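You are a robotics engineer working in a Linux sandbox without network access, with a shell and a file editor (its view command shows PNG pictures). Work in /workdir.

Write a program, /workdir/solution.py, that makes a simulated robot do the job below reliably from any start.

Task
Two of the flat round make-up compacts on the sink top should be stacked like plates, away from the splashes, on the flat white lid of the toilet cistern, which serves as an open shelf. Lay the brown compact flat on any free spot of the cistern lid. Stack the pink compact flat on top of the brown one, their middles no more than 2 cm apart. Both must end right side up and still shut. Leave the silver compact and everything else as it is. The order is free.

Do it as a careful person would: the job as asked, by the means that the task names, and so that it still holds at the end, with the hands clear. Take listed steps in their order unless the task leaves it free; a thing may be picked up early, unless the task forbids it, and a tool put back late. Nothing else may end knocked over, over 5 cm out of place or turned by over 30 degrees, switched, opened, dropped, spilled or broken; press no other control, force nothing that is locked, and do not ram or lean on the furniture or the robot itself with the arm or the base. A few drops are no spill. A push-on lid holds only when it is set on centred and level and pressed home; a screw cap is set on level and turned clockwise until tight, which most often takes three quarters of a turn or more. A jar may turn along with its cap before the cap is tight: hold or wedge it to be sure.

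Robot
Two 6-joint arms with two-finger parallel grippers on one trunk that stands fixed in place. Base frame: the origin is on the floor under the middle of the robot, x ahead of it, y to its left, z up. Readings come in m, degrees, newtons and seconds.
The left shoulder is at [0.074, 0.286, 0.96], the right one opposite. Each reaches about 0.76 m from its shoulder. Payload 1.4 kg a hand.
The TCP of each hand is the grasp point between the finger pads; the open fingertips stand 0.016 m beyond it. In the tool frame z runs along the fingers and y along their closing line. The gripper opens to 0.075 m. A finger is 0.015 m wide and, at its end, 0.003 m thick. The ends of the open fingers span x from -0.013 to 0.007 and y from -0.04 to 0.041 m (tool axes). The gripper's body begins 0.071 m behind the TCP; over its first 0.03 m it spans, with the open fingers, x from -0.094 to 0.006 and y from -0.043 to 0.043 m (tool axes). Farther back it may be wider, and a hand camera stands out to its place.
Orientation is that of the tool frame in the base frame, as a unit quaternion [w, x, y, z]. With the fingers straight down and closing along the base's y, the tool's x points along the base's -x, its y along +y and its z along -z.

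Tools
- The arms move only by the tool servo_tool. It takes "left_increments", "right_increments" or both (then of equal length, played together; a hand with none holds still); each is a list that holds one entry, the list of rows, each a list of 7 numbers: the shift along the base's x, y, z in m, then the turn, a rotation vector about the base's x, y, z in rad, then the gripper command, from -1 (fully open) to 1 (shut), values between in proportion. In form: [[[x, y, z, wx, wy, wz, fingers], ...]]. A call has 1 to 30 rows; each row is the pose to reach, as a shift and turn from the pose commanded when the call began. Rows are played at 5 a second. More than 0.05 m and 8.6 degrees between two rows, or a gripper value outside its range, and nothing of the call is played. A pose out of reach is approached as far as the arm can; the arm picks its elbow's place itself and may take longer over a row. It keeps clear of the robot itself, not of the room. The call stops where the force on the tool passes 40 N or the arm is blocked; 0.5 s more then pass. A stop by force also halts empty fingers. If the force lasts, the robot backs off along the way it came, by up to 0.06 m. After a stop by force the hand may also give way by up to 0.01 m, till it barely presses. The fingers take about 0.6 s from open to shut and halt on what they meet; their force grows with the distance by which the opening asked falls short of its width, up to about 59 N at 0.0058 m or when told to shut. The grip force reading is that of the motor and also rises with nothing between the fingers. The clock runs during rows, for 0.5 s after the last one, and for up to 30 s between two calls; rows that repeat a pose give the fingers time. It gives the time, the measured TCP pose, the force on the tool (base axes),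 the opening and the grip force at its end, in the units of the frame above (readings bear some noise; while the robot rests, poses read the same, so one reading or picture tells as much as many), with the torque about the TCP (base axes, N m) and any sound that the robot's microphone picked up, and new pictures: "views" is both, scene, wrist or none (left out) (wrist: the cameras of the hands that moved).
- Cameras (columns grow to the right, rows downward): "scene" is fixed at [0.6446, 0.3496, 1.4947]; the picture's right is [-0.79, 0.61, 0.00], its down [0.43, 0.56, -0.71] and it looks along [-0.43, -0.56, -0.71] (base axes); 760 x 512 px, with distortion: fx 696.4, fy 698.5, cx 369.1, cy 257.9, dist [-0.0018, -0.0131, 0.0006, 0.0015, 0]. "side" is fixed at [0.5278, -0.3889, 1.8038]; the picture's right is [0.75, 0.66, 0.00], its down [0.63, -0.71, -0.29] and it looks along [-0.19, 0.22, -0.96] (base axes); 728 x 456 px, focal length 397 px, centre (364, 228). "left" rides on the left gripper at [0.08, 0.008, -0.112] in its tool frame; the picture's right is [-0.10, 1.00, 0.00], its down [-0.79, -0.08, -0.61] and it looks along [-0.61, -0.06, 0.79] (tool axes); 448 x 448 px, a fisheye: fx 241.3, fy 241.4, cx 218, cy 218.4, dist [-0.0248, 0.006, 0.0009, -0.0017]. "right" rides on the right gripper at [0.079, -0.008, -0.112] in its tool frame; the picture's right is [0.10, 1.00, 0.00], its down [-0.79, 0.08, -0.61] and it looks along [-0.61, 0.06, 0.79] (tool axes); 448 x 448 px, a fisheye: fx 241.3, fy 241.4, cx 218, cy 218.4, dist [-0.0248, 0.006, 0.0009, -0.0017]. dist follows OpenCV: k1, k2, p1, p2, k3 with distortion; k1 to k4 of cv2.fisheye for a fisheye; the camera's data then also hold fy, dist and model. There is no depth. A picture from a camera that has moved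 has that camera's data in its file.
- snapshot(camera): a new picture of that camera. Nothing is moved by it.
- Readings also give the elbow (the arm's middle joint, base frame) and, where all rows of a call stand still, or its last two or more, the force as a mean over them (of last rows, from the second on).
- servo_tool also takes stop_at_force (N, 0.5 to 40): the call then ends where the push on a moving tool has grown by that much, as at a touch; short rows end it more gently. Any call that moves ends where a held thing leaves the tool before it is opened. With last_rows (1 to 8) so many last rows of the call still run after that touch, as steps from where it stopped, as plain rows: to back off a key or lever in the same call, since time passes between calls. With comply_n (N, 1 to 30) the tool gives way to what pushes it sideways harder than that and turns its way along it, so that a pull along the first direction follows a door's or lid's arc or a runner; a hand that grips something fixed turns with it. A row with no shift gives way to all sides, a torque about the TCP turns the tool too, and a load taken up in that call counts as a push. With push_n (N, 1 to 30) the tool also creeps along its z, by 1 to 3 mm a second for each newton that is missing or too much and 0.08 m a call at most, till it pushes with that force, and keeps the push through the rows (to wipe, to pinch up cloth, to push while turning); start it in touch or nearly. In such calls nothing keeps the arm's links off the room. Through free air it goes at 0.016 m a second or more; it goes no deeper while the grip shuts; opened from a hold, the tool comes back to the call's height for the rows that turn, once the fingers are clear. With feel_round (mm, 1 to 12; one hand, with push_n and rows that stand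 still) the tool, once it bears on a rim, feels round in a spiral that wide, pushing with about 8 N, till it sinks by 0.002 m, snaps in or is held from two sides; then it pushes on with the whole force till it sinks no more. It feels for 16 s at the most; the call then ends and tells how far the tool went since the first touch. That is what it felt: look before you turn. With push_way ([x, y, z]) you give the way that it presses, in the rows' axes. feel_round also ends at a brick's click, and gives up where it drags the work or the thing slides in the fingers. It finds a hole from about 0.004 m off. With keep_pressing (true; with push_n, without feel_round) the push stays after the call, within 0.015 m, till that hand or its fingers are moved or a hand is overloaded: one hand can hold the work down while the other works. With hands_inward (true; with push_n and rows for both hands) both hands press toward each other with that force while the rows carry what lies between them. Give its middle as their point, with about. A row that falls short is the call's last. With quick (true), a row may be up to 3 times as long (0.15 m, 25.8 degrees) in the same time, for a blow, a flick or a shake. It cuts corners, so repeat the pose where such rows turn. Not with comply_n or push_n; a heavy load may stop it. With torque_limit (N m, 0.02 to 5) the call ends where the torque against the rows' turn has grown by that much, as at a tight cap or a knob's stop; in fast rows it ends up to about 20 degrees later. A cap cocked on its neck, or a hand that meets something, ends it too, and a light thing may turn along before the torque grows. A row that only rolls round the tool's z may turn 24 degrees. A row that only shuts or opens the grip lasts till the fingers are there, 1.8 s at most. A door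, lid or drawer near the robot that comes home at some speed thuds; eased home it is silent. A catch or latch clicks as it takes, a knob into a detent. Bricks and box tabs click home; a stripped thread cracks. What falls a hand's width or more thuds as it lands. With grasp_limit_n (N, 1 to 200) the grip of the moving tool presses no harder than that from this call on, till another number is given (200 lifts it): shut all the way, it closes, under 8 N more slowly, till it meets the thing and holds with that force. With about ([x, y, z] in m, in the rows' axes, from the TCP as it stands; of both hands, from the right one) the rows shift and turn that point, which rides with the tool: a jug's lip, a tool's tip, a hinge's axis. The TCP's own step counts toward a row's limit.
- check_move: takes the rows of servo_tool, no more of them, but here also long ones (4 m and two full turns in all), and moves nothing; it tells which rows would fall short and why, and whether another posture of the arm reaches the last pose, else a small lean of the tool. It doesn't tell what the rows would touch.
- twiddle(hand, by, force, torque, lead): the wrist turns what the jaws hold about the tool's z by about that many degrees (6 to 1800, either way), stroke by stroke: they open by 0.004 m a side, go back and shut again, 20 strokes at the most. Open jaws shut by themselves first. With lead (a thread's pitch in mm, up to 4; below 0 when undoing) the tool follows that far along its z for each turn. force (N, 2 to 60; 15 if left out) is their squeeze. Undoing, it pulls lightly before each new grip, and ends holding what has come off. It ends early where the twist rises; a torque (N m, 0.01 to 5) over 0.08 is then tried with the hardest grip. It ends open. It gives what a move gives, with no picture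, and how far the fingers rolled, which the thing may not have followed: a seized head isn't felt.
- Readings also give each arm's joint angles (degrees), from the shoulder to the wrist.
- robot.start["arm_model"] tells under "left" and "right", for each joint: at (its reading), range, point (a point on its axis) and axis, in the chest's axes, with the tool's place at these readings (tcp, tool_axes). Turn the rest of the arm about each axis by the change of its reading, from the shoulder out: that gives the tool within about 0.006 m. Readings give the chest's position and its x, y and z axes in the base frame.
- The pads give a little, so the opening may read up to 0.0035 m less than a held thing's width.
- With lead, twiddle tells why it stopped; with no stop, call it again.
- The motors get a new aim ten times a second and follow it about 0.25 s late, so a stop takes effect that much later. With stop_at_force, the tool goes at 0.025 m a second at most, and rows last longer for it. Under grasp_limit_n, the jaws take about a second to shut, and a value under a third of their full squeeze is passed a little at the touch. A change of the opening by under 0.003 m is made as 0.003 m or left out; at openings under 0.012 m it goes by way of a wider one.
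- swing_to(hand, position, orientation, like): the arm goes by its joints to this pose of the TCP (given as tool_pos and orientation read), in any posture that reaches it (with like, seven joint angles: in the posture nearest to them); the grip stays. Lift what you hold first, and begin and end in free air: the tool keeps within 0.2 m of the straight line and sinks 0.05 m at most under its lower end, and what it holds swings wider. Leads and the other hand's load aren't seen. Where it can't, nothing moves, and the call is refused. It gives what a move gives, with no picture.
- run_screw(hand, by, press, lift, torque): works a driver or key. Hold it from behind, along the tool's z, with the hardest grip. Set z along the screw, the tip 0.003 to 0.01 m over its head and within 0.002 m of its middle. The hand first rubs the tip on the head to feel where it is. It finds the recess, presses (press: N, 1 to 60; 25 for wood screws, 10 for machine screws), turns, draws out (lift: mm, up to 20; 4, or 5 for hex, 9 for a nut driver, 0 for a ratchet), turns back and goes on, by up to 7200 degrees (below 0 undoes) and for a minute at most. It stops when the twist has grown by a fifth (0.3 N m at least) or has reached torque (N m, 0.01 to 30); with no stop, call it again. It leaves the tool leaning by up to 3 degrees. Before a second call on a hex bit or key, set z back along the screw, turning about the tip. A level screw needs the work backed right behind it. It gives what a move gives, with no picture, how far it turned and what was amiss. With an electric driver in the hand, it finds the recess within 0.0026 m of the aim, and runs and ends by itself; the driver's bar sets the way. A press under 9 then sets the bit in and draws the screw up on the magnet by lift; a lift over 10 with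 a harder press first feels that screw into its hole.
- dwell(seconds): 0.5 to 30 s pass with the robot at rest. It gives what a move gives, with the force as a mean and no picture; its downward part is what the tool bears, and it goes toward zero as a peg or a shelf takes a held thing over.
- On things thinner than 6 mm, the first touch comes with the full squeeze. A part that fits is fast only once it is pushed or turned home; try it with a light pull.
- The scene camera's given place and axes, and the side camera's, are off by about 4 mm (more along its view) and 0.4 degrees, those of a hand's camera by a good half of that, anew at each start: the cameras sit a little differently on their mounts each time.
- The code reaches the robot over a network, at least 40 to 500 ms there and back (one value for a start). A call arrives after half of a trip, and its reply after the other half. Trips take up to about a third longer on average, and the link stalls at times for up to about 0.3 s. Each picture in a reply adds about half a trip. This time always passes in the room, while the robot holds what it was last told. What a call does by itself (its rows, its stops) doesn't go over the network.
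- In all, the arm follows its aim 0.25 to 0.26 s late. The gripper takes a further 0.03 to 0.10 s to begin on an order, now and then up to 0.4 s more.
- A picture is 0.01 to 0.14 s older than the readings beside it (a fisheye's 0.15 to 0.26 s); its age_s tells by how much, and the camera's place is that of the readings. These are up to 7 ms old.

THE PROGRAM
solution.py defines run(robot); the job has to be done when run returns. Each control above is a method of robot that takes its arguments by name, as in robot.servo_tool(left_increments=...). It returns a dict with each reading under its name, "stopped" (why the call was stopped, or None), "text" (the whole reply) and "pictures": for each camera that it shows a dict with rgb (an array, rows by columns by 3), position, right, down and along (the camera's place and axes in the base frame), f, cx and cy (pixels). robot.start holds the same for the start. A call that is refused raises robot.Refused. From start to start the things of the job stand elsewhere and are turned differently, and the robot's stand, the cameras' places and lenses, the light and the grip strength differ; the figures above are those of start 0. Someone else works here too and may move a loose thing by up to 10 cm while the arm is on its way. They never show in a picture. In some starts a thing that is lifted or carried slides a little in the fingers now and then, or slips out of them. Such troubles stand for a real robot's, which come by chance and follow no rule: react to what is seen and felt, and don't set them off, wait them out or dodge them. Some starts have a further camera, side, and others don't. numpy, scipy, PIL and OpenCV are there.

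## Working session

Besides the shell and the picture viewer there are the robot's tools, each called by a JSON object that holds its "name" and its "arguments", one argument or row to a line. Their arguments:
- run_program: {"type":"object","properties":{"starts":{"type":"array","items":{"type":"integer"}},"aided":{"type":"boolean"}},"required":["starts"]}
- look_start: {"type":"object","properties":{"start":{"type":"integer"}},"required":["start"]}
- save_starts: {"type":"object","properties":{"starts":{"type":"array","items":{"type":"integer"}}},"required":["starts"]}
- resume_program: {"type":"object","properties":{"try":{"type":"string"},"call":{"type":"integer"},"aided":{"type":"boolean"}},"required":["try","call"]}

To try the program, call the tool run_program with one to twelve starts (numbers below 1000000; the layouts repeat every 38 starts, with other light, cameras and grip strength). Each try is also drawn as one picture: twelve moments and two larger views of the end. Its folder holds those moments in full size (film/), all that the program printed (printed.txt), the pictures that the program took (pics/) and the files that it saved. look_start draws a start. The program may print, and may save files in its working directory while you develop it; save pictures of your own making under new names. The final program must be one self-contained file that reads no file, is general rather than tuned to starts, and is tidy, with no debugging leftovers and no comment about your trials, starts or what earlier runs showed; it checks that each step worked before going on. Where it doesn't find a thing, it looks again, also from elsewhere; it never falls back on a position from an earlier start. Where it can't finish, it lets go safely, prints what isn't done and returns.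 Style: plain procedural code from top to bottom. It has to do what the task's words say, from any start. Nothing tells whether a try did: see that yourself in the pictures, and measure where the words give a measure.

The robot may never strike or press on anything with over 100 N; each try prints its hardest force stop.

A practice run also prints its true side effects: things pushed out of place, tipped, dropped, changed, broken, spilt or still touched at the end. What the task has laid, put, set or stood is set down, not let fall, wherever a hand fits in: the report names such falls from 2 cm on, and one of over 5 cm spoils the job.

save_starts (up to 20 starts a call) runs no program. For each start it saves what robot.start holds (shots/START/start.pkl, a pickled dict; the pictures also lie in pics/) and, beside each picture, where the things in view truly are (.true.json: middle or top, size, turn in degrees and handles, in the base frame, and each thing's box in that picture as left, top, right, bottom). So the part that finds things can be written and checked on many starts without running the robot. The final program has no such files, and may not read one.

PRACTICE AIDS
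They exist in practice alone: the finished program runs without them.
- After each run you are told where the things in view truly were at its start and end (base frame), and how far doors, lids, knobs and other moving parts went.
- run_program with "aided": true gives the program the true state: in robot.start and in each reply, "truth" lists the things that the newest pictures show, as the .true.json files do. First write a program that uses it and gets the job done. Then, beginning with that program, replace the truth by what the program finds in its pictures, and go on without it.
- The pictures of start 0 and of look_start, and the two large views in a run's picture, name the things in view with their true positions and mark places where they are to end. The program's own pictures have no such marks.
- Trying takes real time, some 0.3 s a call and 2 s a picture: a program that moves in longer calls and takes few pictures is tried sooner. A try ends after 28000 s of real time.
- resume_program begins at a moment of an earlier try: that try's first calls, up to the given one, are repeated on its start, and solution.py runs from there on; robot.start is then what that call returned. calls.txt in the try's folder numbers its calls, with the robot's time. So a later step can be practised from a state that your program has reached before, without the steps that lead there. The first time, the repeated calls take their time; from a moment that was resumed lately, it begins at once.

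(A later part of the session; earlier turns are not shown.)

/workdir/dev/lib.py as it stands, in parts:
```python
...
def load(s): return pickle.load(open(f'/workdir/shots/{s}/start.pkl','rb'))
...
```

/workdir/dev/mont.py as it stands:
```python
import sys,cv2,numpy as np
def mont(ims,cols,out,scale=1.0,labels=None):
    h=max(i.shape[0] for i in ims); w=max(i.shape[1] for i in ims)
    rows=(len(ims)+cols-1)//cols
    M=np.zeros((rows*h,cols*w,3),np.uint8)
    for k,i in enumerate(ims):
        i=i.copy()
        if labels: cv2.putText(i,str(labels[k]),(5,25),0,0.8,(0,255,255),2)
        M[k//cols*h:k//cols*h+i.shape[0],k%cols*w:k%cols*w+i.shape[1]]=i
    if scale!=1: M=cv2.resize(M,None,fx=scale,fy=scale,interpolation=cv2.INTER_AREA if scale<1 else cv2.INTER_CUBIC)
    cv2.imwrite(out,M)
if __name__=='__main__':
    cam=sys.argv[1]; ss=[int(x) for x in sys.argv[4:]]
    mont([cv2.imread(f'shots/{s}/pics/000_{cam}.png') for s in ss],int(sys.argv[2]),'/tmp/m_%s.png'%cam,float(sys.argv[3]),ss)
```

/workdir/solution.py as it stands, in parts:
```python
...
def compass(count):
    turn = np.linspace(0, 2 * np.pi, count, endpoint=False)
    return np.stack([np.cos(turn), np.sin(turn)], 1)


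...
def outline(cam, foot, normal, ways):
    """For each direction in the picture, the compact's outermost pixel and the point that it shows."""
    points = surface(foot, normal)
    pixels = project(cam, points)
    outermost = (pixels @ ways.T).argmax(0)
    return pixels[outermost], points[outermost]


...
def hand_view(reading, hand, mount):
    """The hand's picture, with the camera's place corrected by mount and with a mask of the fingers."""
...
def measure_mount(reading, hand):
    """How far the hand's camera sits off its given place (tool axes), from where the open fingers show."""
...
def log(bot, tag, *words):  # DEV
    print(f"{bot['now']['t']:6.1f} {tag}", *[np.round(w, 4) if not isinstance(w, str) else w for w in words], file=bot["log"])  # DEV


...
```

```bash
cd /workdir && cut -c1-210 runs/007_start0/log.txt | head -150
```

```text
   0.0 start {'brown': {'foot': array([0.35276314, 0.01985633, 0.83464666]), 'normal': array([-0.04857407,  0.00686442,  0.99879599]), 'quality': np.float64(1.0), 'lettering': np.float64(1.6231562043547265), 'p
       [ 0.06975647,  0.99756405]]), 'spot': array([ 0.39197801, -0.27471987,  0.745     ])}
   3.8   [1] left [0.2726 0.2873 1.0338] F [ 6.4 -2.2  4.5] w 0.075 0.1 
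   4.6   [2] right [ 0.3096 -0.2249  1.03  ] F [-4.3 -2.7 -3.7] w 0.075 0.0 
   4.6 advance brown [0.3528 0.0199 0.8346] right {'left': 0.0, 'right': 0.0}
   7.9   [3] right [ 0.2862 -0.0363  0.962 ] F [2.6 2.4 1.1] w 0.075 0.0 
   9.2   [4] right [ 0.2777 -0.0385  0.9352] F [1.5 2.6 0.4] w 0.075 0.1 
  10.1   [5] right [ 0.2777 -0.0385  0.9352] F [2.1 3.  0.5] w 0.075 0.1 
  10.1 look brown [0.3665 0.029  0.8538] [-4.  -0.6] q 0.82 text 93.0 2.1 shade [0.36 0.29 4.47]
  10.1 off [-18.    2.9 -20.7] tips [71.6 71.7]
  10.1 plan [40. 44.] 0.0
  12.1   [6] right [ 0.3221 -0.0058  0.9131] F [-2.1 -2.6 -1. ] w 0.075 0.1 
  13.0   [7] right [ 0.3222 -0.0058  0.9131] F [-2.6 -2.5  0.1] w 0.075 0.2 
  13.0 look brown [0.3649 0.0239 0.8536] [-3.9 -0.4] q 0.82 text 93.0 2.3 shade [0.33 0.25 4.4 ]
  13.0 off [0.9 2.1 0.3] tips [46.3 46.3]
  14.9   [8] right [0.3435 0.0078 0.8908] F [-2.3 -2.6 -0.2] w 0.075 0.1 
  15.7   [9] right [0.3436 0.0078 0.8908] F [-3.  -2.2  1.5] w 0.075 0.0 
  15.7 look brown [0.3617 0.0216 0.8535] [-2.9 -0.1] q 0.78 text 90.0 2.0 shade [0.27 0.2  4.4 ]
  15.7 off [ 4.1 -0.5  1.5] tips [22.4 21.8]
  17.6   [10] right [0.3545 0.0171 0.8748] F [-2.5 -1.8 -0.2] w 0.075 0.0 
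  18.9   [11] right [0.3556 0.0167 0.8714] F [-2.4 -2.   0. ] w 0.075 0.0 
  19.7   [12] right [0.3556 0.0167 0.8715] F [-3.  -3.3  0.1] w 0.075 0.1 
  19.7 look brown [0.3576 0.0174 0.8539] [-2.6  1.4] q 0.83 text 84.0 2.7 shade [0.22 0.17 4.45]
  19.7 off [ 6.1  0.1 -1.5] tips [0.9 2.2]
  22.2   [13] right [0.3557 0.0167 0.8715] F [-2.5 -2.4 -0.4] w 0.068 28.9 
  24.1   [14] right [0.3543 0.0151 0.8942] F [ 0.  -0.1 -3. ] w 0.068 28.5 
  24.9   [15] right [0.3543 0.0152 0.8943] F [ 0.9 -0.5 -3. ] w 0.068 28.6 
  24.9 look brown [0.3611 0.0206 0.8754] [-1.4  0.5] q 0.92 text 102.0 1.7 shade [0.2  0.15 4.48]
  24.9 held [ 7.1  0.3 19.5] [43.9 -0.7]
  29.1   [16] right [ 0.3841 -0.2653  0.9152] F [-1.1 -0.6 -1.5] w 0.0672 28.0 
  30.0   [17] right [ 0.3841 -0.2653  0.9152] F [-1.5 -0.1 -0.8] w 0.0672 28.0 
  30.0 look brown [ 0.3911 -0.2707  0.8965] [0.2 4.1] q 0.73 text 15.0 1.7 shade [0.08 0.05 4.69]
  30.0 held [ 7.3 -0.2 19.3] [43.8  0.7]
  32.4   [18] right [ 0.3896 -0.2694  0.8051] F [-0.1  1.1  1.7] w 0.0672 28.1 
  33.3   [19] right [ 0.3895 -0.2694  0.805 ] F [-1.1  0.1  1.6] w 0.0672 27.9 
  33.3 look brown [ 0.3967 -0.2747  0.7863] [-0.4  3.3] q 0.76 text 15.0 2.1 shade [0.09 0.07 4.62]
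  33.3 held [ 7.2 -0.2 19.5] [43.7  0.4]
  35.3   [20] right [ 0.3893 -0.2693  0.7864] F [0.2 0.8 2.1] w 0.0672 28.3 
  37.2   [21] right [ 0.388  -0.2697  0.7688] F [-3.3 -0.6  1.7] w 0.0672 28.0 
  39.0   [22] right [ 0.3926 -0.2686  0.7656] F [-2.   0.5  7.1] w 0.0672 28.6 
  40.9   [23] right [ 0.3928 -0.2687  0.7655] F [-1.6  0.4  6.8] w 0.0672 27.9 
  43.6   [24] right [ 0.3931 -0.2682  0.766 ] F [-0.6  0.8  1.6] w 0.075 0.0 
  46.3   [25] right [ 0.3609 -0.2569  0.824 ] F [ 1.3 -1.2 -1.8] w 0.075 0.0 
  47.2   [26] right [ 0.3609 -0.2568  0.824 ] F [ 0.8 -0.9 -1.7] w 0.075 0.0 
  47.2 look brown [ 0.3988 -0.2723  0.7466] [1.5 1.7] q 0.98 text 15.0 4.2 shade [0.25 0.14 4.29]
  47.2 advance pink [0.4532 0.0069 0.8439] right {'left': 0.0, 'right': 0.0}
  49.9   [27] right [ 0.3616 -0.2552  0.9597] F [ 0.6 -1.5 -3.4] w 0.075 0.0 
  53.5   [28] right [ 0.3827 -0.0547  0.9631] F [-2.  -3.1 -0.4] w 0.075 0.2 
  54.8   [29] right [ 0.3865 -0.0498  0.9551] F [0.5 0.5 1.4] w 0.075 0.1 
  55.7   [30] right [ 0.3865 -0.0498  0.955 ] F [ 0.4 -1.   1.2] w 0.075 0.0 
  55.7 look pink [0.4616 0.0232 0.855 ] [-3.2  0.6] q 1.0 text 102.0 2.9 shade [0.46 0.04 4.93]
  55.7 off [-11.9  -7.3  -3.9] tips [85.2 88.6]
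  55.7 plan [40. 44.] 0.0
  57.7   [31] right [ 0.4167 -0.0096  0.9111] F [-3.1 -2.5 -0.4] w 0.075 0.0 
  58.7   [32] right [ 0.4167 -0.0095  0.9111] F [-2.8 -3.2 -0.5] w 0.075 0.0 
  58.7 look pink [0.4603 0.0233 0.8542] [-2.8  0.7] q 1.0 text 102.0 2.7 shade [0.44 0.04 4.9 ]
  58.7 off [-4.   0.9 -4.2] tips [42.4 42.2]
  60.5   [33] right [0.4393 0.0078 0.8921] F [-3.2 -2.8  0.4] w 0.075 0.0 
  61.4   [34] right [0.4393 0.0079 0.8922] F [-3.2 -2.3  0.4] w 0.075 0.1 
  61.4 look pink [0.4602 0.0224 0.8533] [-3.   0.7] q 1.0 text 102.0 2.2 shade [0.43 0.04 4.87]
  61.4 off [0.5 0.8 2.5] tips [23.4 23.6]
  63.2   [35] right [0.4539 0.0184 0.8728] F [-3.7 -2.3  0.2] w 0.075 0.0 
  64.1   [36] right [0.4539 0.0184 0.8728] F [-3.3 -2.3  0.2] w 0.075 0.1 
  64.1 look pink [0.4598 0.0211 0.8528] [-2.8  0.9] q 1.0 text 99.0 1.8 shade [0.37 0.04 4.86]
  64.1 off [1.7 1.  1. ] tips [3.9 4.1]
  66.8   [37] right [0.4563 0.0193 0.8741] F [-3.  -2.7  1.4] w 0.0687 28.3 
  69.9   [38] right [0.4549 0.0181 0.8974] F [-1.2 -1.6 -2.3] w 0.0206 0.1 stopped in row 6 (right hand): the held thing left the tool; the commanded pose is now the measured one
  69.9 TROUBLE the right arm stopped: stopped in row 6 (right hand): the held thing left the tool; the commanded pose is now the measured one
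  70.7   [39] left [0.271  0.293  1.0336] F [1.2 0.  0. ] w 0.075 0.0 
  72.4   [40] right [0.4542 0.018  0.9292] F [ 0.8 -1.4 -2.3] w 0.0 45.3 
  74.9   [41] right [0.4543 0.0181 0.9295] F [ 1.  -0.1 -1.7] w 0.0748 0.1 
  76.4   [42] right [0.4546 0.0172 0.959 ] F [ 1.2  0.4 -2.3] w 0.0748 0.0 
  79.2   [43] right [ 0.3174 -0.2041  1.0405] F [-0.3 -0.1 -1.6] w 0.0748 0.0 
  80.7   [44] right [ 0.405  -0.1162  1.0362] F [2.4 0.2 1.1] w 0.0748 0.0 
  81.6   [45] right [ 0.405  -0.1162  1.0361] F [-1.7 -1.5 -0.2] w 0.0748 0.0 
  81.6 advance pink [0.4523 0.006  0.8439] right {'left': 0.0, 'right': 0.0}
  84.6   [46] right [ 0.3845 -0.0535  0.9547] F [2.8 3.  0.2] w 0.0748 0.0 
  85.9   [47] right [ 0.3815 -0.0516  0.9494] F [3.  1.8 1. ] w 0.0748 0.1 
  86.7   [48] right [ 0.3815 -0.0517  0.9494] F [2.2 2.7 2.3] w 0.0748 0.0 
  86.7 look pink [0.4617 0.0217 0.8554] [-3.   0.7] q 1.0 text 102.0 2.5 shade [0.45 0.04 4.96]
  86.7 off [-18.1  -3.  -11.4] tips [78.9 82.5]
  86.7 plan [40. 44.] 0.0
  88.8   [49] right [ 0.4175 -0.011   0.9171] F [-2.4 -3.3 -0.1] w 0.0748 0.0 
  89.7   [50] right [ 0.4175 -0.011   0.9171] F [-2.9 -1.1  0.8] w 0.0748 0.1 
  89.7 look pink [0.4603 0.0224 0.8539] [-3.1  0.7] q 1.0 text 102.0 2.7 shade [0.44 0.04 4.92]
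  89.7 off [-2.8 -0.8  2.8] tips [48.8 48.7]
  91.5   [51] right [0.4415 0.0074 0.8933] F [-3.5 -2.7  0.7] w 0.0748 0.1 
  92.4   [52] right [0.4412 0.0077 0.8934] F [-2.2 -2.8  0.7] w 0.0748 0.1 
  92.4 look pink [0.4591 0.0219 0.853 ] [-3.1  0.7] q 1.0 text 102.0 2.3 shade [0.43 0.04 4.86]
  92.4 off [ 3.4 -1.4  4.2] tips [25.2 24.8]
  94.2   [53] right [0.451  0.0158 0.8705] F [-4.1 -2.7  0.2] w 0.0748 0.1 
  95.5   [54] right [0.4542 0.0187 0.8734] F [-3.9 -2.6  1.5] w 0.0748 0.1 
  96.8   [55] right [0.4537 0.0189 0.8732] F [-2.1 -3.1 -1. ] w 0.0748 0.0 
  97.6   [56] right [0.4537 0.0189 0.8732] F [-3.  -3.8  0.7] w 0.0748 0.1 
  97.6 look pink [0.4569 0.0208 0.8528] [-2.4  1. ] q 1.0 text 99.0 1.6 shade [0.37 0.04 4.77]
  97.6 off [ 4.4 -0.3  1.4] tips [4.4 4.3]
 100.3   [57] right [0.4539 0.0188 0.8731] F [-3.7 -3.1  0.3] w 0.0685 28.1 
 102.2   [58] right [0.4497 0.0155 0.8913] F [ 0.4 -0.3 -2.9] w 0.0685 27.8 
 103.0   [59] right [0.4497 0.0155 0.8914] F [ 0.4  0.5 -2.2] w 0.0685 28.2 
 103.0 look pink [0.4532 0.0184 0.8703] [-1.2  1.1] q 0.94 text 129.0 1.2 shade [0.37 0.04 4.82]
 103.0 held [11.4  0.8 18.3] [43.8 -0.5]
 106.0   [60] right [ 0.4278 -0.1181  0.9108] F [-2.2 -1.2 -1.4] w 0.0389 0.1 stopped in row 8 (right hand): the held thing left the tool; the commanded pose is now the measured one
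 106.0 TROUBLE the right arm stopped: stopped in row 8 (right hand): the held thing left the tool; the commanded pose is now the measured one
 106.9   [61] left [0.2709 0.2935 1.034 ] F [-0.1 -1.   0.5] w 0.075 0.1 
 108.5   [62] right [ 0.4261 -0.1188  0.9432] F [ 0.3  0.4 -3.1] w 0.0 44.0 
 111.0   [63] right [ 0.4263 -0.1185  0.944 ] F [ 0.6  0.6 -0.9] w 0.075 0.0 
 112.3   [64] right [ 0.4268 -0.1188  0.9591] F [ 0.3  0.5 -2. ] w 0.075 0.1 
 114.6   [65] right [ 0.3168 -0.2135  1.043 ] F [-3.8 -0.6 -3.6] w 0.075 0.0 
 116.0   [66] right [ 0.4053 -0.1157  1.0303] F [-9.4 -4.8 -6. ] w 0.075 0.0 
 116.9   [67] right [ 0.4055 -0.1157  1.0304] F [-5.2 -3.  -4.1] w 0.075 0.0 
 118.8   [68] right [ 0.3615 -0.216   1.0375] F [4.1 1.2 2.1] w 0.075 0.0 
 119.7   [69] right [ 0.3615 -0.216   1.0375] F [3.8 1.  1.8] w 0.075 0.0 
 121.4   [70] right [ 0.4213 -0.1043  1.0167] F [-6.1 -3.7 -4.1] w 0.075 0.0 
 122.5   [71] right [ 0.4213 -0.1042  1.0168] F [-6.2 -3.  -3.9] w 0.075 0.1 
 125.2   [72] right [ 0.3317 -0.3325  1.0577] F [3.8 0.8 2.1] w 0.075 0.0 
 126.0   [73] right [ 0.3316 -0.3325  1.0577] F [3.3 1.1 1.9] w 0.075 0.0 
 126.0 TROUBLE the pink compact wasn't found
 127.1   [74] left [0.2706 0.2959 1.0341] F [ 2.6 -1.5  1.9] w 0.075 0.1 
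 128.6   [75] right [ 0.3151 -0.2527  1.0466] F [ 2.7 -0.4  3.1] w 0.075 0.0 
 130.3   [76] right [ 0.4055 -0.1214  1.0305] F [-9.3 -5.3 -5.8] w 0.075 0.0 
 131.2   [77] right [ 0.4059 -0.1211  1.0297] F [-5.6 -2.9 -3.1] w 0.075 0.0 
 133.3   [78] right [ 0.3593 -0.2185  1.0361] F [4.1 1.7 1.9] w 0.075 0.1 
 134.2   [79] right [ 0.3592 -0.2185  1.0361] F [3.8 0.9 2.5] w 0.075 0.0 
 135.8   [80] right [ 0.424  -0.0999  1.0155] F [-0.8 -1.4 -1.3] w 0.075 0.0 
 136.7   [81] right [ 0.424  -0.0999  1.0154] F [-4.5 -3.2 -3.7] w 0.075 0.0 
 139.4   [82] right [ 0.3319 -0.3295  1.056 ] F [ 4.4 -0.1  2.9] w 0.075 0.1 
 140.3   [83] right [ 0.3319 -0.3294  1.056 ] F [ 2.9 -0.4  2.3] w 0.075 0.0 
 140.3 TROUBLE the pink compact wasn't found
 141.4   [84] left [0.2708 0.2971 1.0344] F [0.7 0.3 0.5] w 0.075 0.1 
 142.9   [85] right [ 0.315  -0.2536  1.0477] F [-1.3  0.2 -0.4] w 0.075 0.1 
 144.6   [86] right [ 0.3989 -0.1331  1.0333] F [3.5 0.6 2.4] w 0.075 0.1 
 145.4   [87] right [ 0.3989 -0.1331  1.0331] F [-0.3  0.1 -0.1] w 0.075 0.1 
 147.5   [88] right [ 0.3606 -0.2171  1.0356] F [3.9 1.3 1.8] w 0.075 0.0 
 148.4   [89] right [ 0.3606 -0.2171  1.0356] F [4.2 1.3 2.6] w 0.075 0.0 
 150.3   [90] right [ 0.4242 -0.0953  1.0146] F [-0.6 -0.2 -0.4] w 0.075 0.0 
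 151.2   [91] right [ 0.4244 -0.0955  1.0146] F [-2.8 -0.8 -0.8] w 0.075 0.0 
 153.8   [92] right [ 0.3348 -0.3283  1.0549] F [4.2 0.3 2.3] w 0.075 0.0 
 154.7   [93] right [ 0.3348 -0.3282  1.0549] F [ 3.8 -0.3  1.9] w 0.075 0.1 
 154.7 TROUBLE the pink compact wasn't found
 155.8   [94] left [0.2707 0.2977 1.0345] F [ 1.9 -0.7  1.3] w 0.075 0.1 
 157.3   [95] right [ 0.3132 -0.2534  1.0475] F [ 0.6 -1.2  1.8] w 0.075 0.1 
 159.0   [96] right [ 0.4076 -0.1166  1.0291] F [-9.2 -5.4 -5.1] w 0.075 0.0 
 159.8   [97] right [ 0.4078 -0.1166  1.0292] F [-4.3 -3.7 -3.1] w 0.075 0.0 
 161.9   [98] right [ 0.3628 -0.2205  1.0365] F [3.8 0.9 2.6] w 0.075 0.1 
 162.8   [99] right [ 0.3628 -0.2205  1.0365] F [3.8 1.  3.1] w 0.075 0.0 
 164.5   [100] right [ 0.4197 -0.1039  1.0185] F [-7.1 -4.8 -4.1] w 0.075 0.1 
 165.4   [101] right [ 0.4197 -0.1038  1.0185] F [-5.4 -2.5 -3.5] w 0.075 0.0 
 168.1   [102] right [ 0.3325 -0.3289  1.0532] F [3.  0.1 1.8] w 0.075 0.1 
 168.9   [103] right [ 0.3325 -0.3288  1.0532] F [ 3.4 -0.3  2.5] w 0.075 0.1 
 168.9 TROUBLE the pink compact wasn't found
```

View /workdir/runs/007_start0/film.png

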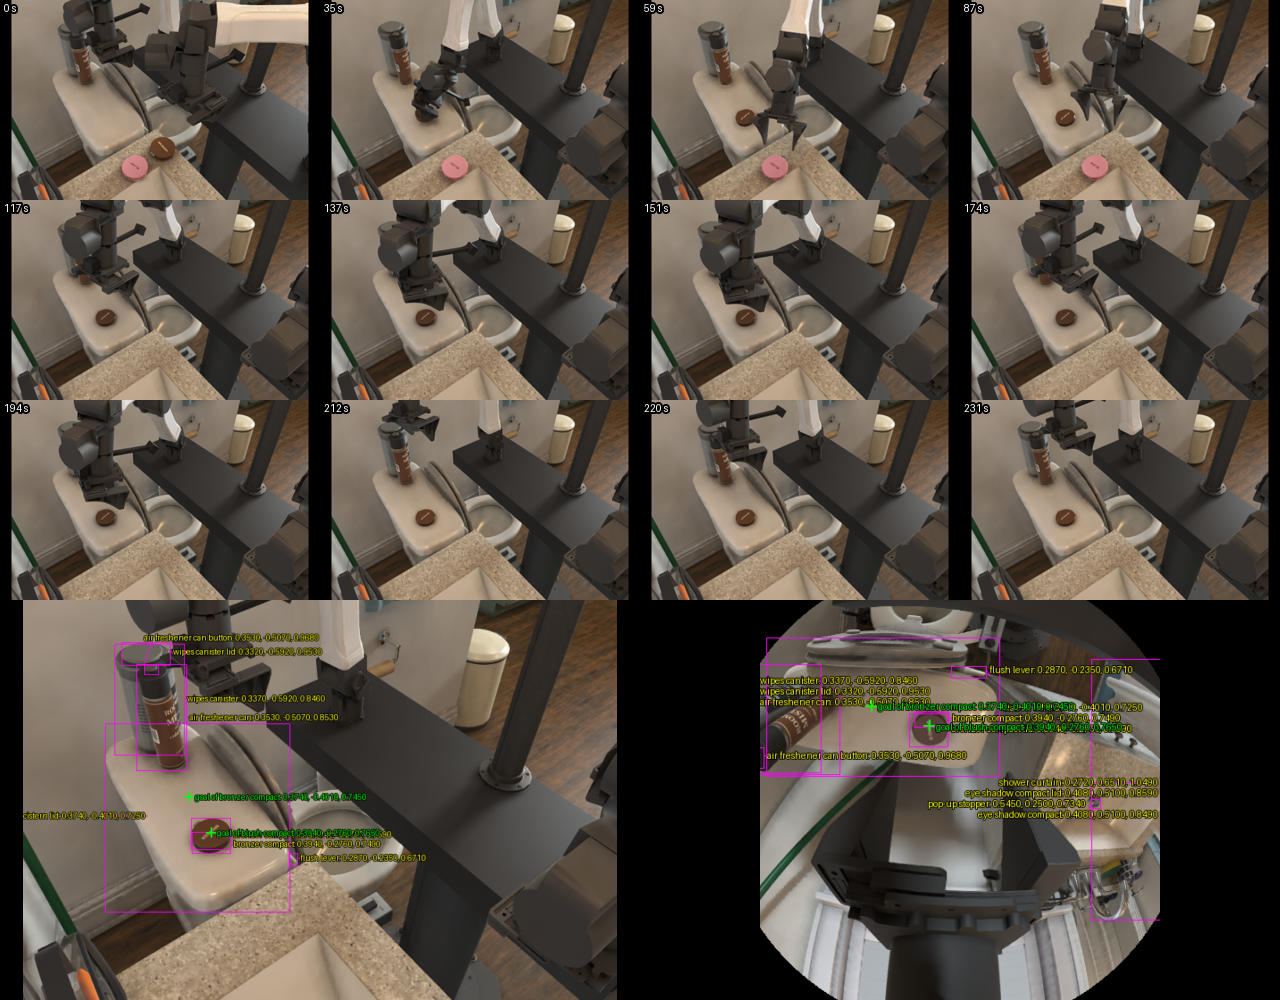

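```bash
cd /workdir && for s in 2 4; do echo == $s; grep -v '^ *[0-9.]*   \[' runs/007_start$s/log.txt | cut -c1-130 | grep -v '^ *0.0 start' ; done; ls runs/007_start0/pics | grep png | tr '\n' ' '
```

```text
== 2
   3.7 advance brown [ 0.4456 -0.0276  0.8439] right {'left': 0.0, 'right': 0.0}
   8.6 look brown [ 0.4459 -0.0096  0.8652] [-0.9 -8. ] q 0.98 text 96.0 3.7 shade [0.41 0.36 4.52]
   8.6 off [ -9.  -14.8 -19.6] tips [79.7 71.7]
   8.6 plan [35. 44.] 0.0
  11.1 look brown [ 0.4429 -0.016   0.8639] [-0.5 -7.6] q 0.98 text 96.0 3.2 shade [0.37 0.32 4.51]
  11.1 off [ 0.3  5.1 -2.7] tips [43.9 43.6]
  13.5 look brown [ 0.4412 -0.0186  0.8624] [-0.5 -7.4] q 0.95 text 99.0 3.0 shade [0.34 0.29 4.51]
  13.5 off [2.6 2.4 2.4] tips [23.  23.6]
  18.3 look brown [ 0.4408 -0.0198  0.8611] [-0.7 -7.3] q 0.9 text 99.0 2.3 shade [0.27 0.23 4.56]
  18.3 off [2.8 0.6 2.4] tips [5.2 5.5]
  23.1 look brown [ 0.4354 -0.0225  0.8807] [ 1.2 -5.3] q 0.97 text 93.0 2.5 shade [0.25 0.21 4.52]
  23.1 held [11.5  0.2 18.4] [44.7  0.8]
  27.4 look brown [ 0.4418 -0.2712  0.9002] [-5.9 -0.8] q 0.85 text 27.0 2.6 shade [0.13 0.11 4.77]
  27.4 held [11.5 -0.4 16.8] [45.2  1.1]
  31.8 look brown [ 0.4424 -0.2771  0.7771] [-7.1 -1.1] q 0.83 text 30.0 2.3 shade [0.13 0.11 4.56]
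  31.8 held [10.7 -0.3 18.3] [44.4  1.1]
  44.4 look brown [ 0.4533 -0.2716  0.7535] [-3.5 -5.3] q 1.0 text 33.0 3.5 shade [0.33 0.26 4.32]
  44.4 advance pink [ 0.6531 -0.0303  0.844 ] right {'left': 0.0, 'right': 0.0}
  51.8 look pink [ 0.6536 -0.0198  0.867 ] [-2.7 -5.9] q 1.0 text 96.0 3.0 shade [0.46 0.06 5.04]
  51.8 off [ -2.9  -8.1 -18.7] tips [79.6 74.5]
  51.8 plan [25. 44.] 0.0
  54.3 look pink [ 0.6513 -0.0241  0.865 ] [-2.4 -6. ] q 1.0 text 96.0 2.8 shade [0.46 0.07 5.09]
  54.3 off [ 2.4  4.4 -3. ] tips [44.3 43. ]
  56.7 look pink [ 0.6511 -0.0263  0.8634] [-2.4 -6.1] q 1.0 text 96.0 2.1 shade [0.46 0.07 5.01]
  56.7 off [3.5 3.9 1.8] tips [22.6 22.6]
  60.3 look pink [ 0.6508 -0.0275  0.8622] [-2.  -6.2] q 1.0 text 147.0 1.1 shade [0.44 0.06 4.69]
  60.3 off [ 1.2 -0.   1.7] tips [4.8 4.7]
  65.3 look pink [ 0.6491 -0.0287  0.8923] [-1.6 -6.5] q 0.99 text 96.0 1.5 shade [0.4  0.07 4.74]
  65.3 held [ 9.8  0.3 18.8] [43.9 -0.5]
  70.3 look pink [ 0.4543 -0.27    0.8923] [-2.6 -6.3] q 1.0 text 48.0 1.5 shade [0.25 0.06 4.75]
  70.3 held [ 9.8 -1.  18.6] [44.3 -0.5]
  72.8 look pink [ 0.4504 -0.278   0.8259] [-4.9 -5.2] q 0.99 text 39.0 1.4 shade [0.26 0.05 4.72]
  72.8 held [ 8.7  0.2 20.5] [43.5 -0.1]
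  72.8 look brown [ 0.4553 -0.2747  0.7518] [-4.  -4.2] q 0.95 text 33.0 3.9 shade [0.34 0.28 4.12]
  72.8 seat 2.2119 56.7478
  75.1 look pink [ 0.4537 -0.278   0.7888] [-4.3 -4.3] q 1.0 text 45.0 1.4 shade [0.27 0.05 4.73]
  75.1 held [ 8.3  0.2 21.2] [43.2  0. ]
  75.1 look brown [ 0.4518 -0.2763  0.752 ] [-4.1 -4.2] q 0.89 text 30.0 2.0 shade [0.26 0.15 3.7 ]
  75.1 seat 4.6784 19.1624
  80.7 look pink [ 0.4461 -0.2758  0.7724] [-8.1 -5.6] q 0.88 text 144.0 1.0 shade [0.27 0.06 4.74]
  80.7 held [17.2 -4.9 10.4] [42.6 -2.3]
  80.7 look brown [ 0.4515 -0.2779  0.7487] [-1.9 -6. ] q 0.75 text 0.0 0.0 shade [0. 0. 0.]
  80.7 seat 6.5129 6.0076
  85.1 look pink [ 0.4637 -0.2848  0.7838] [-1.3 -6.4] q 0.78 text 48.0 1.2 shade [0.28 0.05 4.74]
  85.1 held [ 8.1  0.1 20.9] [42.9 -0. ]
  85.1 look brown [ 0.4525 -0.2786  0.7518] [-4.2 -3.8] q 0.84 text 33.0 1.5 shade [0.5  0.43 3.56]
  85.1 seat 14.0683 13.9257
  91.8 look pink [ 0.4452 -0.2738  0.7736] [-8.6 -5.5] q 0.89 text 144.0 1.1 shade [0.27 0.05 4.68]
  91.8 held [19.6 -4.7  6.6] [42.9 -2. ]
  91.8 look brown [ 0.4528 -0.2771  0.7483] [-1.7 -6.4] q 0.75 text 0.0 0.0 shade [0. 0. 0.]
  91.8 seat 9.2314 7.5202
  96.5 look pink [ 0.47   -0.2854  0.7803] [-0.9 -7.2] q 0.77 text 48.0 1.6 shade [0.28 0.05 4.72]
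  96.5 held [ 8.4 -0.1 20.4] [43.5 -0.4]
  96.5 look brown [ 0.4519 -0.2782  0.7514] [-4.3 -3.7] q 0.93 text 42.0 1.4 shade [0.52 0.46 3.64]
  96.5 seat 20.9188 10.2805
  98.8 look pink [ 0.452  -0.2808  0.7997] [-4.1 -3.9] q 0.98 text 45.0 1.6 shade [0.27 0.05 4.68]
  98.8 held [ 8.5  0.4 20.6] [43.7  0.2]
  98.8 look brown [ 0.4533 -0.2747  0.7533] [-4.  -4.2] q 0.96 text 33.0 2.9 shade [0.2  0.17 3.94]
  98.8 seat 3.3662 29.2595
 102.1 look pink [ 0.4491 -0.2781  0.788 ] [-4.6 -3.8] q 1.0 text 45.0 1.5 shade [0.27 0.05 4.74]
 102.1 held [ 8.2 -0.  21.3] [43.3 -0.2]
 102.1 look brown [ 0.4513 -0.2751  0.7527] [-3.4 -4.7] q 0.89 text 36.0 2.0 shade [0.25 0.12 3.68]
 102.1 seat 0.1136 17.9194
 108.8 look pink [ 0.4466 -0.2755  0.7721] [-7.6 -6.8] q 0.87 text 33.0 1.0 shade [0.29 0.06 4.69]
 108.8 held [16.6 -5.6 11.1] [42.9 -2.8]
 108.8 look brown [ 0.4518 -0.2787  0.7487] [-1.9 -5.8] q 0.73 text 0.0 0.0 shade [0. 0. 0.]
 108.8 seat 7.118 5.6167
 114.6 look pink [ 0.4628 -0.2717  0.7734] [-5.  -4.8] q 0.89 text 48.0 2.8 shade [0.43 0.06 4.92]
 114.6 look brown [ 0.4586 -0.2728  0.749 ] [-2.4 -5.2] q 0.75 text 0.0 0.0 shade [0. 0. 0.]
 114.6 final seat [6.2446 6.4659]
== 4
   4.0 advance brown [0.4839 0.024  0.8439] right {'left': 0.0, 'right': 0.0}
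   9.2 look brown [0.4875 0.0345 0.8466] [-1.9 -0.4] q 1.0 text 114.0 4.1 shade [0.36 0.29 4.53]
   9.2 off [-8.3 -6.7 -2.1] tips [89.1 90.4]
   9.2 plan [40. 44.] 0.0
  11.9 look brown [0.4856 0.0326 0.8476] [-2.3 -0.5] q 1.0 text 114.0 3.4 shade [0.32 0.23 4.54]
  11.9 off [-3.6  1.3 -5.4] tips [41.5 41.3]
  14.5 look brown [0.4841 0.032  0.848 ] [-2.  -0.5] q 1.0 text 114.0 2.7 shade [0.28 0.19 4.52]
  14.5 off [ 1.9  0.7 -0.5] tips [20.6 20.4]
  17.1 look brown [0.4835 0.0318 0.8481] [-2.2 -0.5] q 0.96 text 105.0 1.5 shade [0.21 0.14 4.56]
  17.1 off [-0.3 -0.2  1.1] tips [4.1 4.1]
  22.3 look brown [0.4822 0.0312 0.8673] [-0.5  0.2] q 1.0 text 102.0 1.5 shade [0.2  0.13 4.57]
  22.3 held [10.2  0.2 18.7] [44.7 -0.3]
  26.8 look brown [ 0.4872 -0.2092  0.8863] [-0.9  2.5] q 0.79 text 42.0 1.8 shade [0.09 0.03 4.84]
  26.8 held [11.8  0.4 17.2] [45.2 -0.2]
  31.1 look brown [ 0.4908 -0.2171  0.7789] [-1.5  2.4] q 0.85 text 33.0 2.0 shade [0.09 0.04 4.7 ]
  31.1 held [10.8  0.2 18. ] [44.8 -0.1]
  42.7 look brown none
  48.8 advance pink [0.7079 0.05   0.844 ] left {'left': np.float64(0.001722637645668268), 'right': np.float64(0.044039777213981)}
  55.3 look pink [0.7047 0.0551 0.8292] [ 3.3 -1.4] q 1.0 text 174.0 3.6 shade [ 0.44 -0.    4.75]
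  55.3 off [ 9.1 -2.7 22.4] tips [88.  88.5]
  55.3 plan [-25.  54.] 0.0086
  58.0 look pink [0.7079 0.0518 0.8319] [ 2.6 -0.5] q 1.0 text 177.0 1.6 shade [ 0.42 -0.    4.83]
  58.0 off [-5.5  0.8 -5.6] tips [33.3 33.9]
  60.6 look pink [0.7096 0.0495 0.834 ] [ 1.1 -0.8] q 0.97 text 156.0 1.3 shade [0.38 0.01 4.77]
  60.6 off [-1.9  2.5 -2.3] tips [16.3 15.4]
  64.3 look pink [0.7099 0.0499 0.8359] [1.5 0.1] q 0.85 text 153.0 2.1 shade [ 0.33 -0.08  4.75]
  64.3 off [ 0.9 -1.6 -2.2] tips [0.4 1.3]
  69.5 look pink [0.7029 0.051  0.8447] [ 4.5 -1.1] q 1.0 text 153.0 2.3 shade [ 0.33 -0.08  4.65]
  69.5 held [ 6.6 -0.1 17.5] [54.5  0.7]
  72.6 look pink [0.5866 0.0524 0.8669] [ 2.8 -0.9] q 1.0 text 66.0 1.2 shade [ 0.38 -0.07  4.63]
  72.6 held [ 7.4 -0.4 17.2] [55.5  0.4]
  76.3 look pink [0.5901 0.049  0.8451] [1.4 0.7] q 0.97 text 21.0 0.9 shade [ 0.35 -0.07  4.75]
  76.3 held [ 6.3 -0.5 17.8] [55.   0.4]
  85.7 look pink [0.5869 0.0511 0.8331] [ 3.3 -1.2] q 1.0 text 0.0 3.4 shade [ 0.36 -0.03  4.89]
  90.2 advance pink [0.5869 0.0511 0.8331] right {'left': 0.0, 'right': 0.0}
  94.7 look pink [0.5908 0.0538 0.8488] [-1.5  0.6] q 1.0 text 0.0 3.7 shade [ 0.42 -0.02  5.15]
  94.7 off [ -8.7   3.9 -22.5] tips [68.4 74.1]
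  94.7 plan [40. 44.] 0.0
  97.2 look pink [0.5871 0.0554 0.8496] [-1.5  1. ] q 1.0 text 0.0 3.8 shade [ 0.41 -0.02  5.02]
  97.2 off [ 2.2 -4.5  0.7] tips [45.8 47. ]
  99.8 look pink [0.5867 0.0565 0.8493] [-1.8  0.7] q 1.0 text 0.0 3.5 shade [ 0.4  -0.02  5.11]
  99.8 off [ 0.8 -2.3  2.8] tips [23.8 23.7]
 103.6 look pink [0.5853 0.0563 0.8493] [-1.5  0.5] q 0.97 text 3.0 2.8 shade [ 0.36 -0.01  4.97]
 103.6 off [ 2.2 -0.6 -0.6] tips [2.7 2.1]
 108.6 look pink [0.5813 0.0529 0.8648] [-0.4  1. ] q 1.0 text 3.0 2.3 shade [ 0.35 -0.01  4.95]
 108.6 held [ 9.1 -0.  17.3] [43.1 -0.5]
 113.3 look pink [ 0.4962 -0.2098  0.8934] [-0.3 -0.6] q 1.0 text 117.0 1.6 shade [ 0.21 -0.03  5.07]
 113.3 held [ 9.   0.  17.2] [43.3 -0.9]
 117.5 look pink [ 0.4949 -0.2178  0.8109] [-0.1 -0.5] q 1.0 text 114.0 2.1 shade [ 0.22 -0.03  4.87]
 117.5 held [ 9.1  0.5 17.5] [43.5 -0.5]
 117.5 look brown [ 0.4964 -0.2177  0.7441] [0.1 1.6] q 0.94 text 45.0 3.9 shade [0.26 0.15 4.11]
 117.5 seat 2.5235 49.2742
 119.8 look pink [ 0.4973 -0.217   0.7814] [-0.4  0.5] q 1.0 text 117.0 2.1 shade [ 0.22 -0.02  4.83]
 119.8 held [ 8.8  0.4 18.1] [43.3 -0.4]
 119.8 look brown [ 0.4949 -0.2152  0.7451] [0.5 1.6] q 0.86 text 162.0 1.2 shade [0.17 0.04 3.76]
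 119.8 seat 3.5132 18.7161
 126.9 look pink [ 0.4932 -0.2119  0.7648] [-2.3  0.2] q 0.92 text 135.0 1.4 shade [ 0.21 -0.    4.74]
 126.9 held [14.7 -2.1 10.9] [43.2 -2.1]
 126.9 look brown [ 0.4961 -0.2158  0.7421] [ 3.1 -0.5] q 0.75 text 0.0 0.0 shade [0. 0. 0.]
 126.9 seat 5.8414 5.0219
 133.3 look pink [ 0.4945 -0.2122  0.7674] [-3.3 -0.8] q 0.84 text 84.0 1.3 shade [ 0.37 -0.03  4.88]
 133.3 look brown [ 0.5076 -0.2213  0.7295] [ 6.6 -3.8] q 0.73 text 0.0 0.0 shade [0. 0. 0.]
 133.3 final seat [20.8361 17.9396]
 133.3 advance pink [ 0.4945 -0.2122  0.7674] right {'left': 0.0, 'right': 0.0}
 139.9 look pink [ 0.4957 -0.2119  0.7682] [-3.7 -1.5] q 0.9 text 135.0 1.2 shade [ 0.4  -0.02  4.98]
 139.9 off [-0.4 -0.2  6.9] tips [95.8 95.3]
 139.9 plan [-70.  44.] 0.0
 143.3 look pink [ 0.5035 -0.2165  0.7622] [-0.1  1.4] q 0.84 text 108.0 3.6 shade [ 0.36 -0.02  4.84]
 143.3 off [-6.6 -9.3  3.3] tips [47.7 52.9]
 146.0 look pink [ 0.5011 -0.2152  0.7622] [-1.1  2.3] q 0.83 text 114.0 2.5 shade [ 0.31 -0.    4.73]
 146.0 off [0.4 1.3 1.1] tips [22.8 22.5]
 151.2 look pink [ 0.5088 -0.2345  0.7493] [-2.3 -5.2] q 0.74 text 165.0 1.8 shade [ 0.38 -0.05  4.49]
 151.2 off [-19.   -0.8  10.7] tips [15.9 11.5]
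 156.4 look pink [ 0.4958 -0.2262  0.7759] [2.1 1.7] q 0.93 text 123.0 2.3 shade [0.23 0.04 4.76]
 156.4 held [ 1.9  0.2 24.5] [45.2  1.2]
 159.9 look pink [ 0.5077 -0.2167  0.7861] [ 8.1 -3.3] q 0.99 text 162.0 1.4 shade [ 0.21 -0.    4.88]
 159.9 held [ 2.3  0.1 23.4] [45.   1.3]
 162.0 look pink [ 0.5142 -0.2271  0.7961] [ 7.6 -2.5] q 0.99 text 168.0 1.5 shade [ 0.21 -0.    4.92]
 162.0 held [ 2.1  0.1 23.9] [45.   1.6]
 162.0 look brown [ 0.4981 -0.2177  0.7443] [0.1 1.7] q 0.94 text 45.0 3.3 shade [0.37 0.24 3.92]
 162.0 seat 19.4265 34.0456
 164.4 look pink [ 0.4978 -0.217   0.7914] [1.5 2.6] q 0.98 text 168.0 1.5 shade [ 0.21 -0.02  4.97]
 164.4 held [ 2.7  0.1 23.5] [45.4  1.6]
 164.4 look brown [ 0.4973 -0.2152  0.746 ] [0.6 1.4] q 0.93 text 45.0 2.9 shade [0.13 0.05 4.18]
 164.4 seat 2.9288 27.82
 167.8 look pink [ 0.4956 -0.2145  0.7822] [2.1 2.9] q 1.0 text 168.0 1.7 shade [ 0.22 -0.01  4.93]
 167.8 held [ 2.3  0.6 22.4] [45.9  1.8]
 167.8 look brown [ 0.4957 -0.214   0.7463] [1.3 1. ] q 0.95 text 150.0 1.3 shade [0.1  0.03 4.02]
 167.8 seat 1.4341 18.3091
 173.6 look pink [ 0.4962 -0.2101  0.7651] [ 0.4 -0. ] q 0.94 text 177.0 2.3 shade [0.21 0.   4.85]
 173.6 held [ 8.5 -3.5 14.5] [47.7 -0.2]
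 173.6 look brown [ 0.5025 -0.2168  0.7449] [0.5 1. ] q 0.73 text 0.0 0.0 shade [0. 0. 0.]
 173.6 seat 9.0494 2.7227
 178.2 look pink [ 0.5138 -0.2186  0.7822] [0.4 2.7] q 0.94 text 165.0 2.6 shade [ 0.21 -0.01  5.02]
 178.2 held [ 2.5  0.1 23.3] [46.5  1.2]
 178.2 look brown [ 0.5024 -0.217   0.7464] [0.9 1.2] q 0.94 text 48.0 1.3 shade [0.13 0.05 4.1 ]
 178.2 seat 11.0695 18.4277
 186.4 look pink [ 0.5081 -0.2155  0.7589] [ 4.5 -2.8] q 0.76 text 87.0 1.1 shade [ 0.3  -0.02  4.75]
 186.4 held [ 6.6 -1.5 25.8] [53.2 -0.5]
 186.4 look brown [ 0.5897 -0.2992  0.6908] [12.9 10.7] q 0.73 text 114.0 1.3 shade [0.32 0.34 3.55]
 186.4 seat 120.0417 44.8145
 191.0 look pink [ 0.5898 -0.2795  0.7392] [ 6.7 13.4] q 0.56 text 99.0 1.5 shade [ 0.38 -0.02  4.33]
 191.0 look pink [ 0.6192 -0.2945  0.7497] [7.  5.9] q 0.53 text 87.0 0.8 shade [0.05 0.05 4.87]
 191.0 look pink none
 191.0 held [ 6.6 -1.5 25.8] [53.2 -0.5]
 191.0 look brown [ 0.5618 -0.2844  0.7158] [14.  18.1] q 0.46 text 81.0 1.3 shade [0.27 0.17 4.25]
 191.0 look brown [ 0.5739 -0.1972  0.6624] [11.   1.8] q 0.49 text 150.0 1.5 shade [0.47 0.56 4.04]
 191.0 look brown none
 191.0 TROUBLE the brown compact doesn't show under the pink one
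 198.3 look pink [ 0.5127 -0.2358  0.8017] [ -0.7 -13.5] q 0.98 text 6.0 1.5 shade [ 0.4  -0.05  4.29]
 198.3 held [ 4.2  0.7 21.6] [61.9 -1.2]
 200.8 look pink [ 0.5061 -0.2092  0.7577] [ 11.5 -19.5] q 0.64 text 162.0 1.1 shade [ 0.36 -0.    4.28]
 200.8 held [27.5  3.8  7.5] [75.   8.4]
 208.2 look pink [ 0.5094 -0.2384  0.7632] [ 13.3 -26.6] q 0.84 text 96.0 3.9 shade [ 0.36 -0.01  4.86]
 216.7 advance pink [ 0.5202 -0.2543  0.745 ] right {'left': np.float64(0.022312291949993734), 'right': 0.0}
 222.7 look pink [ 0.5115 -0.2406  0.765 ] [-0.1  2.6] q 0.97 text 129.0 3.3 shade [ 0.4  -0.02  4.97]
 222.7 off [ 18.6  -4.4 -12.6] tips [75.2 79.6]
 222.7 plan [-30.  44.] 0.0
 226.2 look pink [ 0.5102 -0.2399  0.7651] [0.4 2.8] q 0.92 text 129.0 3.1 shade [ 0.36 -0.02  5.02]
 226.2 off [3.8 2.1 1.8] tips [47.  47.8]
 228.8 look pink [ 0.5099 -0.2396  0.7649] [0.6 2.4] q 0.86 text 129.0 2.8 shade [ 0.28 -0.03  4.84]
 228.8 off [-0.3 -3.4  1. ] tips [22.5 21.1]
 231.3 look pink [ 0.5113 -0.2362  0.7649] [0.7 2.2] q 0.85 text 132.0 2.3 shade [ 0.22 -0.02  4.81]
 231.3 off [ 0.2 -4.   0.9] tips [4.1 3.7]
 236.3 look pink [ 0.5081 -0.2373  0.7882] [1.7 2.1] q 1.0 text 135.0 2.7 shade [ 0.24 -0.03  4.89]
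 236.3 held [ 9.2  3.3 19.5] [44.1 -0.4]
 238.6 look pink [ 0.5078 -0.2215  0.8006] [ 6.6 -3.5] q 1.0 text 135.0 2.6 shade [ 0.24 -0.02  4.91]
 238.6 held [ 9.6  3.2 19.8] [44.  -0.1]
 241.9 look pink [ 0.5167 -0.2258  0.7962] [ 6.6 -4.4] q 1.0 text 135.0 2.9 shade [ 0.24 -0.01  4.92]
 241.9 held [ 9.4  3.4 19.4] [44.1 -0.3]
 241.9 look brown [ 0.5184 -0.212   0.7438] [0.6 2.1] q 0.89 text 45.0 3.5 shade [0.29 0.18 4.11]
 241.9 seat 15.8479 34.3084
 244.4 look pink [ 0.5223 -0.211   0.7947] [0.3 0.8] q 1.0 text 135.0 2.4 shade [ 0.24 -0.04  5.  ]
 244.4 held [ 9.5  2.7 19.2] [44.4 -0.7]
 244.4 look brown [ 0.5171 -0.2094  0.7449] [1. 2.] q 0.91 text 45.0 3.3 shade [0.18 0.08 4.14]
 244.4 seat 5.3707 32.3655
 246.6 look pink [ 0.5171 -0.2082  0.7831] [0.7 2.1] q 1.0 text 135.0 2.3 shade [ 0.24 -0.03  4.98]
 246.6 held [ 9.4  3.1 19.2] [44.  -0.4]
 246.6 look brown [ 0.5172 -0.2093  0.7455] [0.6 2.1] q 0.86 text 45.0 1.2 shade [0.15 0.04 3.93]
 246.6 seat 0.6267 20.0546
 252.4 look pink [ 0.519  -0.2067  0.7639] [-2.4  0.7] q 0.89 text 147.0 1.4 shade [ 0.22 -0.02  4.95]
 252.4 held [14.6  0.9 14.4] [44.  -1.8]
 252.4 look brown [ 0.5192 -0.2091  0.7439] [2.  1.1] q 0.69 text 0.0 0.0 shade [0. 0. 0.]
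 252.4 seat 2.1679 2.5439
 258.4 look pink [ 0.5213 -0.2085  0.7657] [-1.7  3.8] q 0.94 text 135.0 2.9 shade [ 0.38 -0.04  4.94]
 258.4 look brown none
 258.4 final seat [1.3481 4.3639]
000_left.png 000_right.png 000_scene.png 000_side.png 006_right.png 008_right.png 011_right.png 015_right.png 019_right.png 022_right.png 024_right.png 034_right.png 039_right.png 041_right.png 044_right.png 046_right.png 059_right.png 059_scene.png 062_right.png 065_right.png 067_right.png 072_right.png 076_right.png 087_right.png 087_scene.png 089_right.png 089_scene.png 091_right.png 091_scene.png 093_right.png 093_scene.png 097_right.png 097_scene.png 099_right.png 099_scene.png 101_right.png 101_scene.png 103_right.png 103_scene.png 107_right.png 107_scene.png 109_right.png 109_scene.png 111_right.png 111_scene.png 113_right.png 113_scene.png 117_right.png 117_scene.png 119_right.png 119_scene.png 121_right.png 121_scene.png 123_right.png 123_scene.png 127_right.png 127_scene.png 129_right.png 129_scene.png 131_right.png 131_scene.png 133_right.png 133_scene.png 137_right.png 137_scene.png 139_right.png 139_scene.png 141_right.png 141_scene.png 143_right.png 143_scene.png 147_right.png 147_scene.png 149_right.png 149_scene.png 151_right.png 151_scene.png 153_right.png 153_scene.png 157_right.png 157_scene.png 159_right.png 159_scene.png 161_right.png 161_scene.png 163_right.png 163_scene.png 
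```

```bash
cd /workdir && cat > dev/rv.py <<'E'
import sys,pickle,numpy as np,cv2
sys.path.insert(0,'/workdir/dev'); sys.path.insert(0,'/workdir')
from mont import mont
import solution as S
_c={}
def L(run):
    if run not in _c:
        _c.clear()
        a=pickle.load(open(f'/workdir/runs/{run}/log.pkl','rb'))
        _c[run]=(a,{h:S.measure_mount(a[0],h)[0] for h in ('left','right')})
    return _c[run]
def at_t(run,t,hand='right'):
    a,m=L(run); c=[r for r in a if hand in r.get('pictures',{})]
    r=min(c,key=lambda r:abs(r['t']-t)); return S.hand_view(r,hand,m[hand]),r
def crop(cam,box=(110,90,330,310),z=2,fits=(),gamma=0.8):
    im=np.ascontiguousarray(cam['rgb'][box[1]:box[3],box[0]:box[2],::-1])
    im=(255*(cv2.resize(im,None,fx=z,fy=z,interpolation=cv2.INTER_CUBIC)/255.)**gamma).astype(np.uint8)
    for f in fits:
        if f is None: continue
        p=S.outline(cam,f['foot'],f['normal'],S.compass(90))[0]
        for q in (p-box[:2]+.5)*z: cv2.circle(im,tuple(np.round(q).astype(int)),1,(0,255,0),-1)
    return np.ascontiguousarray(im[::-1,::-1])
if __name__=='__main__':
    ims=[];lab=[]
    for a in sys.argv[2:]:
        run,ts=a.split(':')
        for t in ts.split(','):
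            h='left' if t[0]=='L' else 'right'
            ims.append(crop(at_t(run,float(t.lstrip('L')),h)[0],(100,60,340,300),1.5)); lab.append(run[-8:]+' '+t)
    mont(ims,int(sys.argv[1]),'/tmp/m.png',1,lab)
E
python3 dev/rv.py 5 007_start2:72.8,75.1,80.7,85.1,114.6 007_start4:42.7,119.8,126.9,133.3,258.4 007_start0:19.7,24.9,64.1,97.6,103
```

```text
(no output)
```

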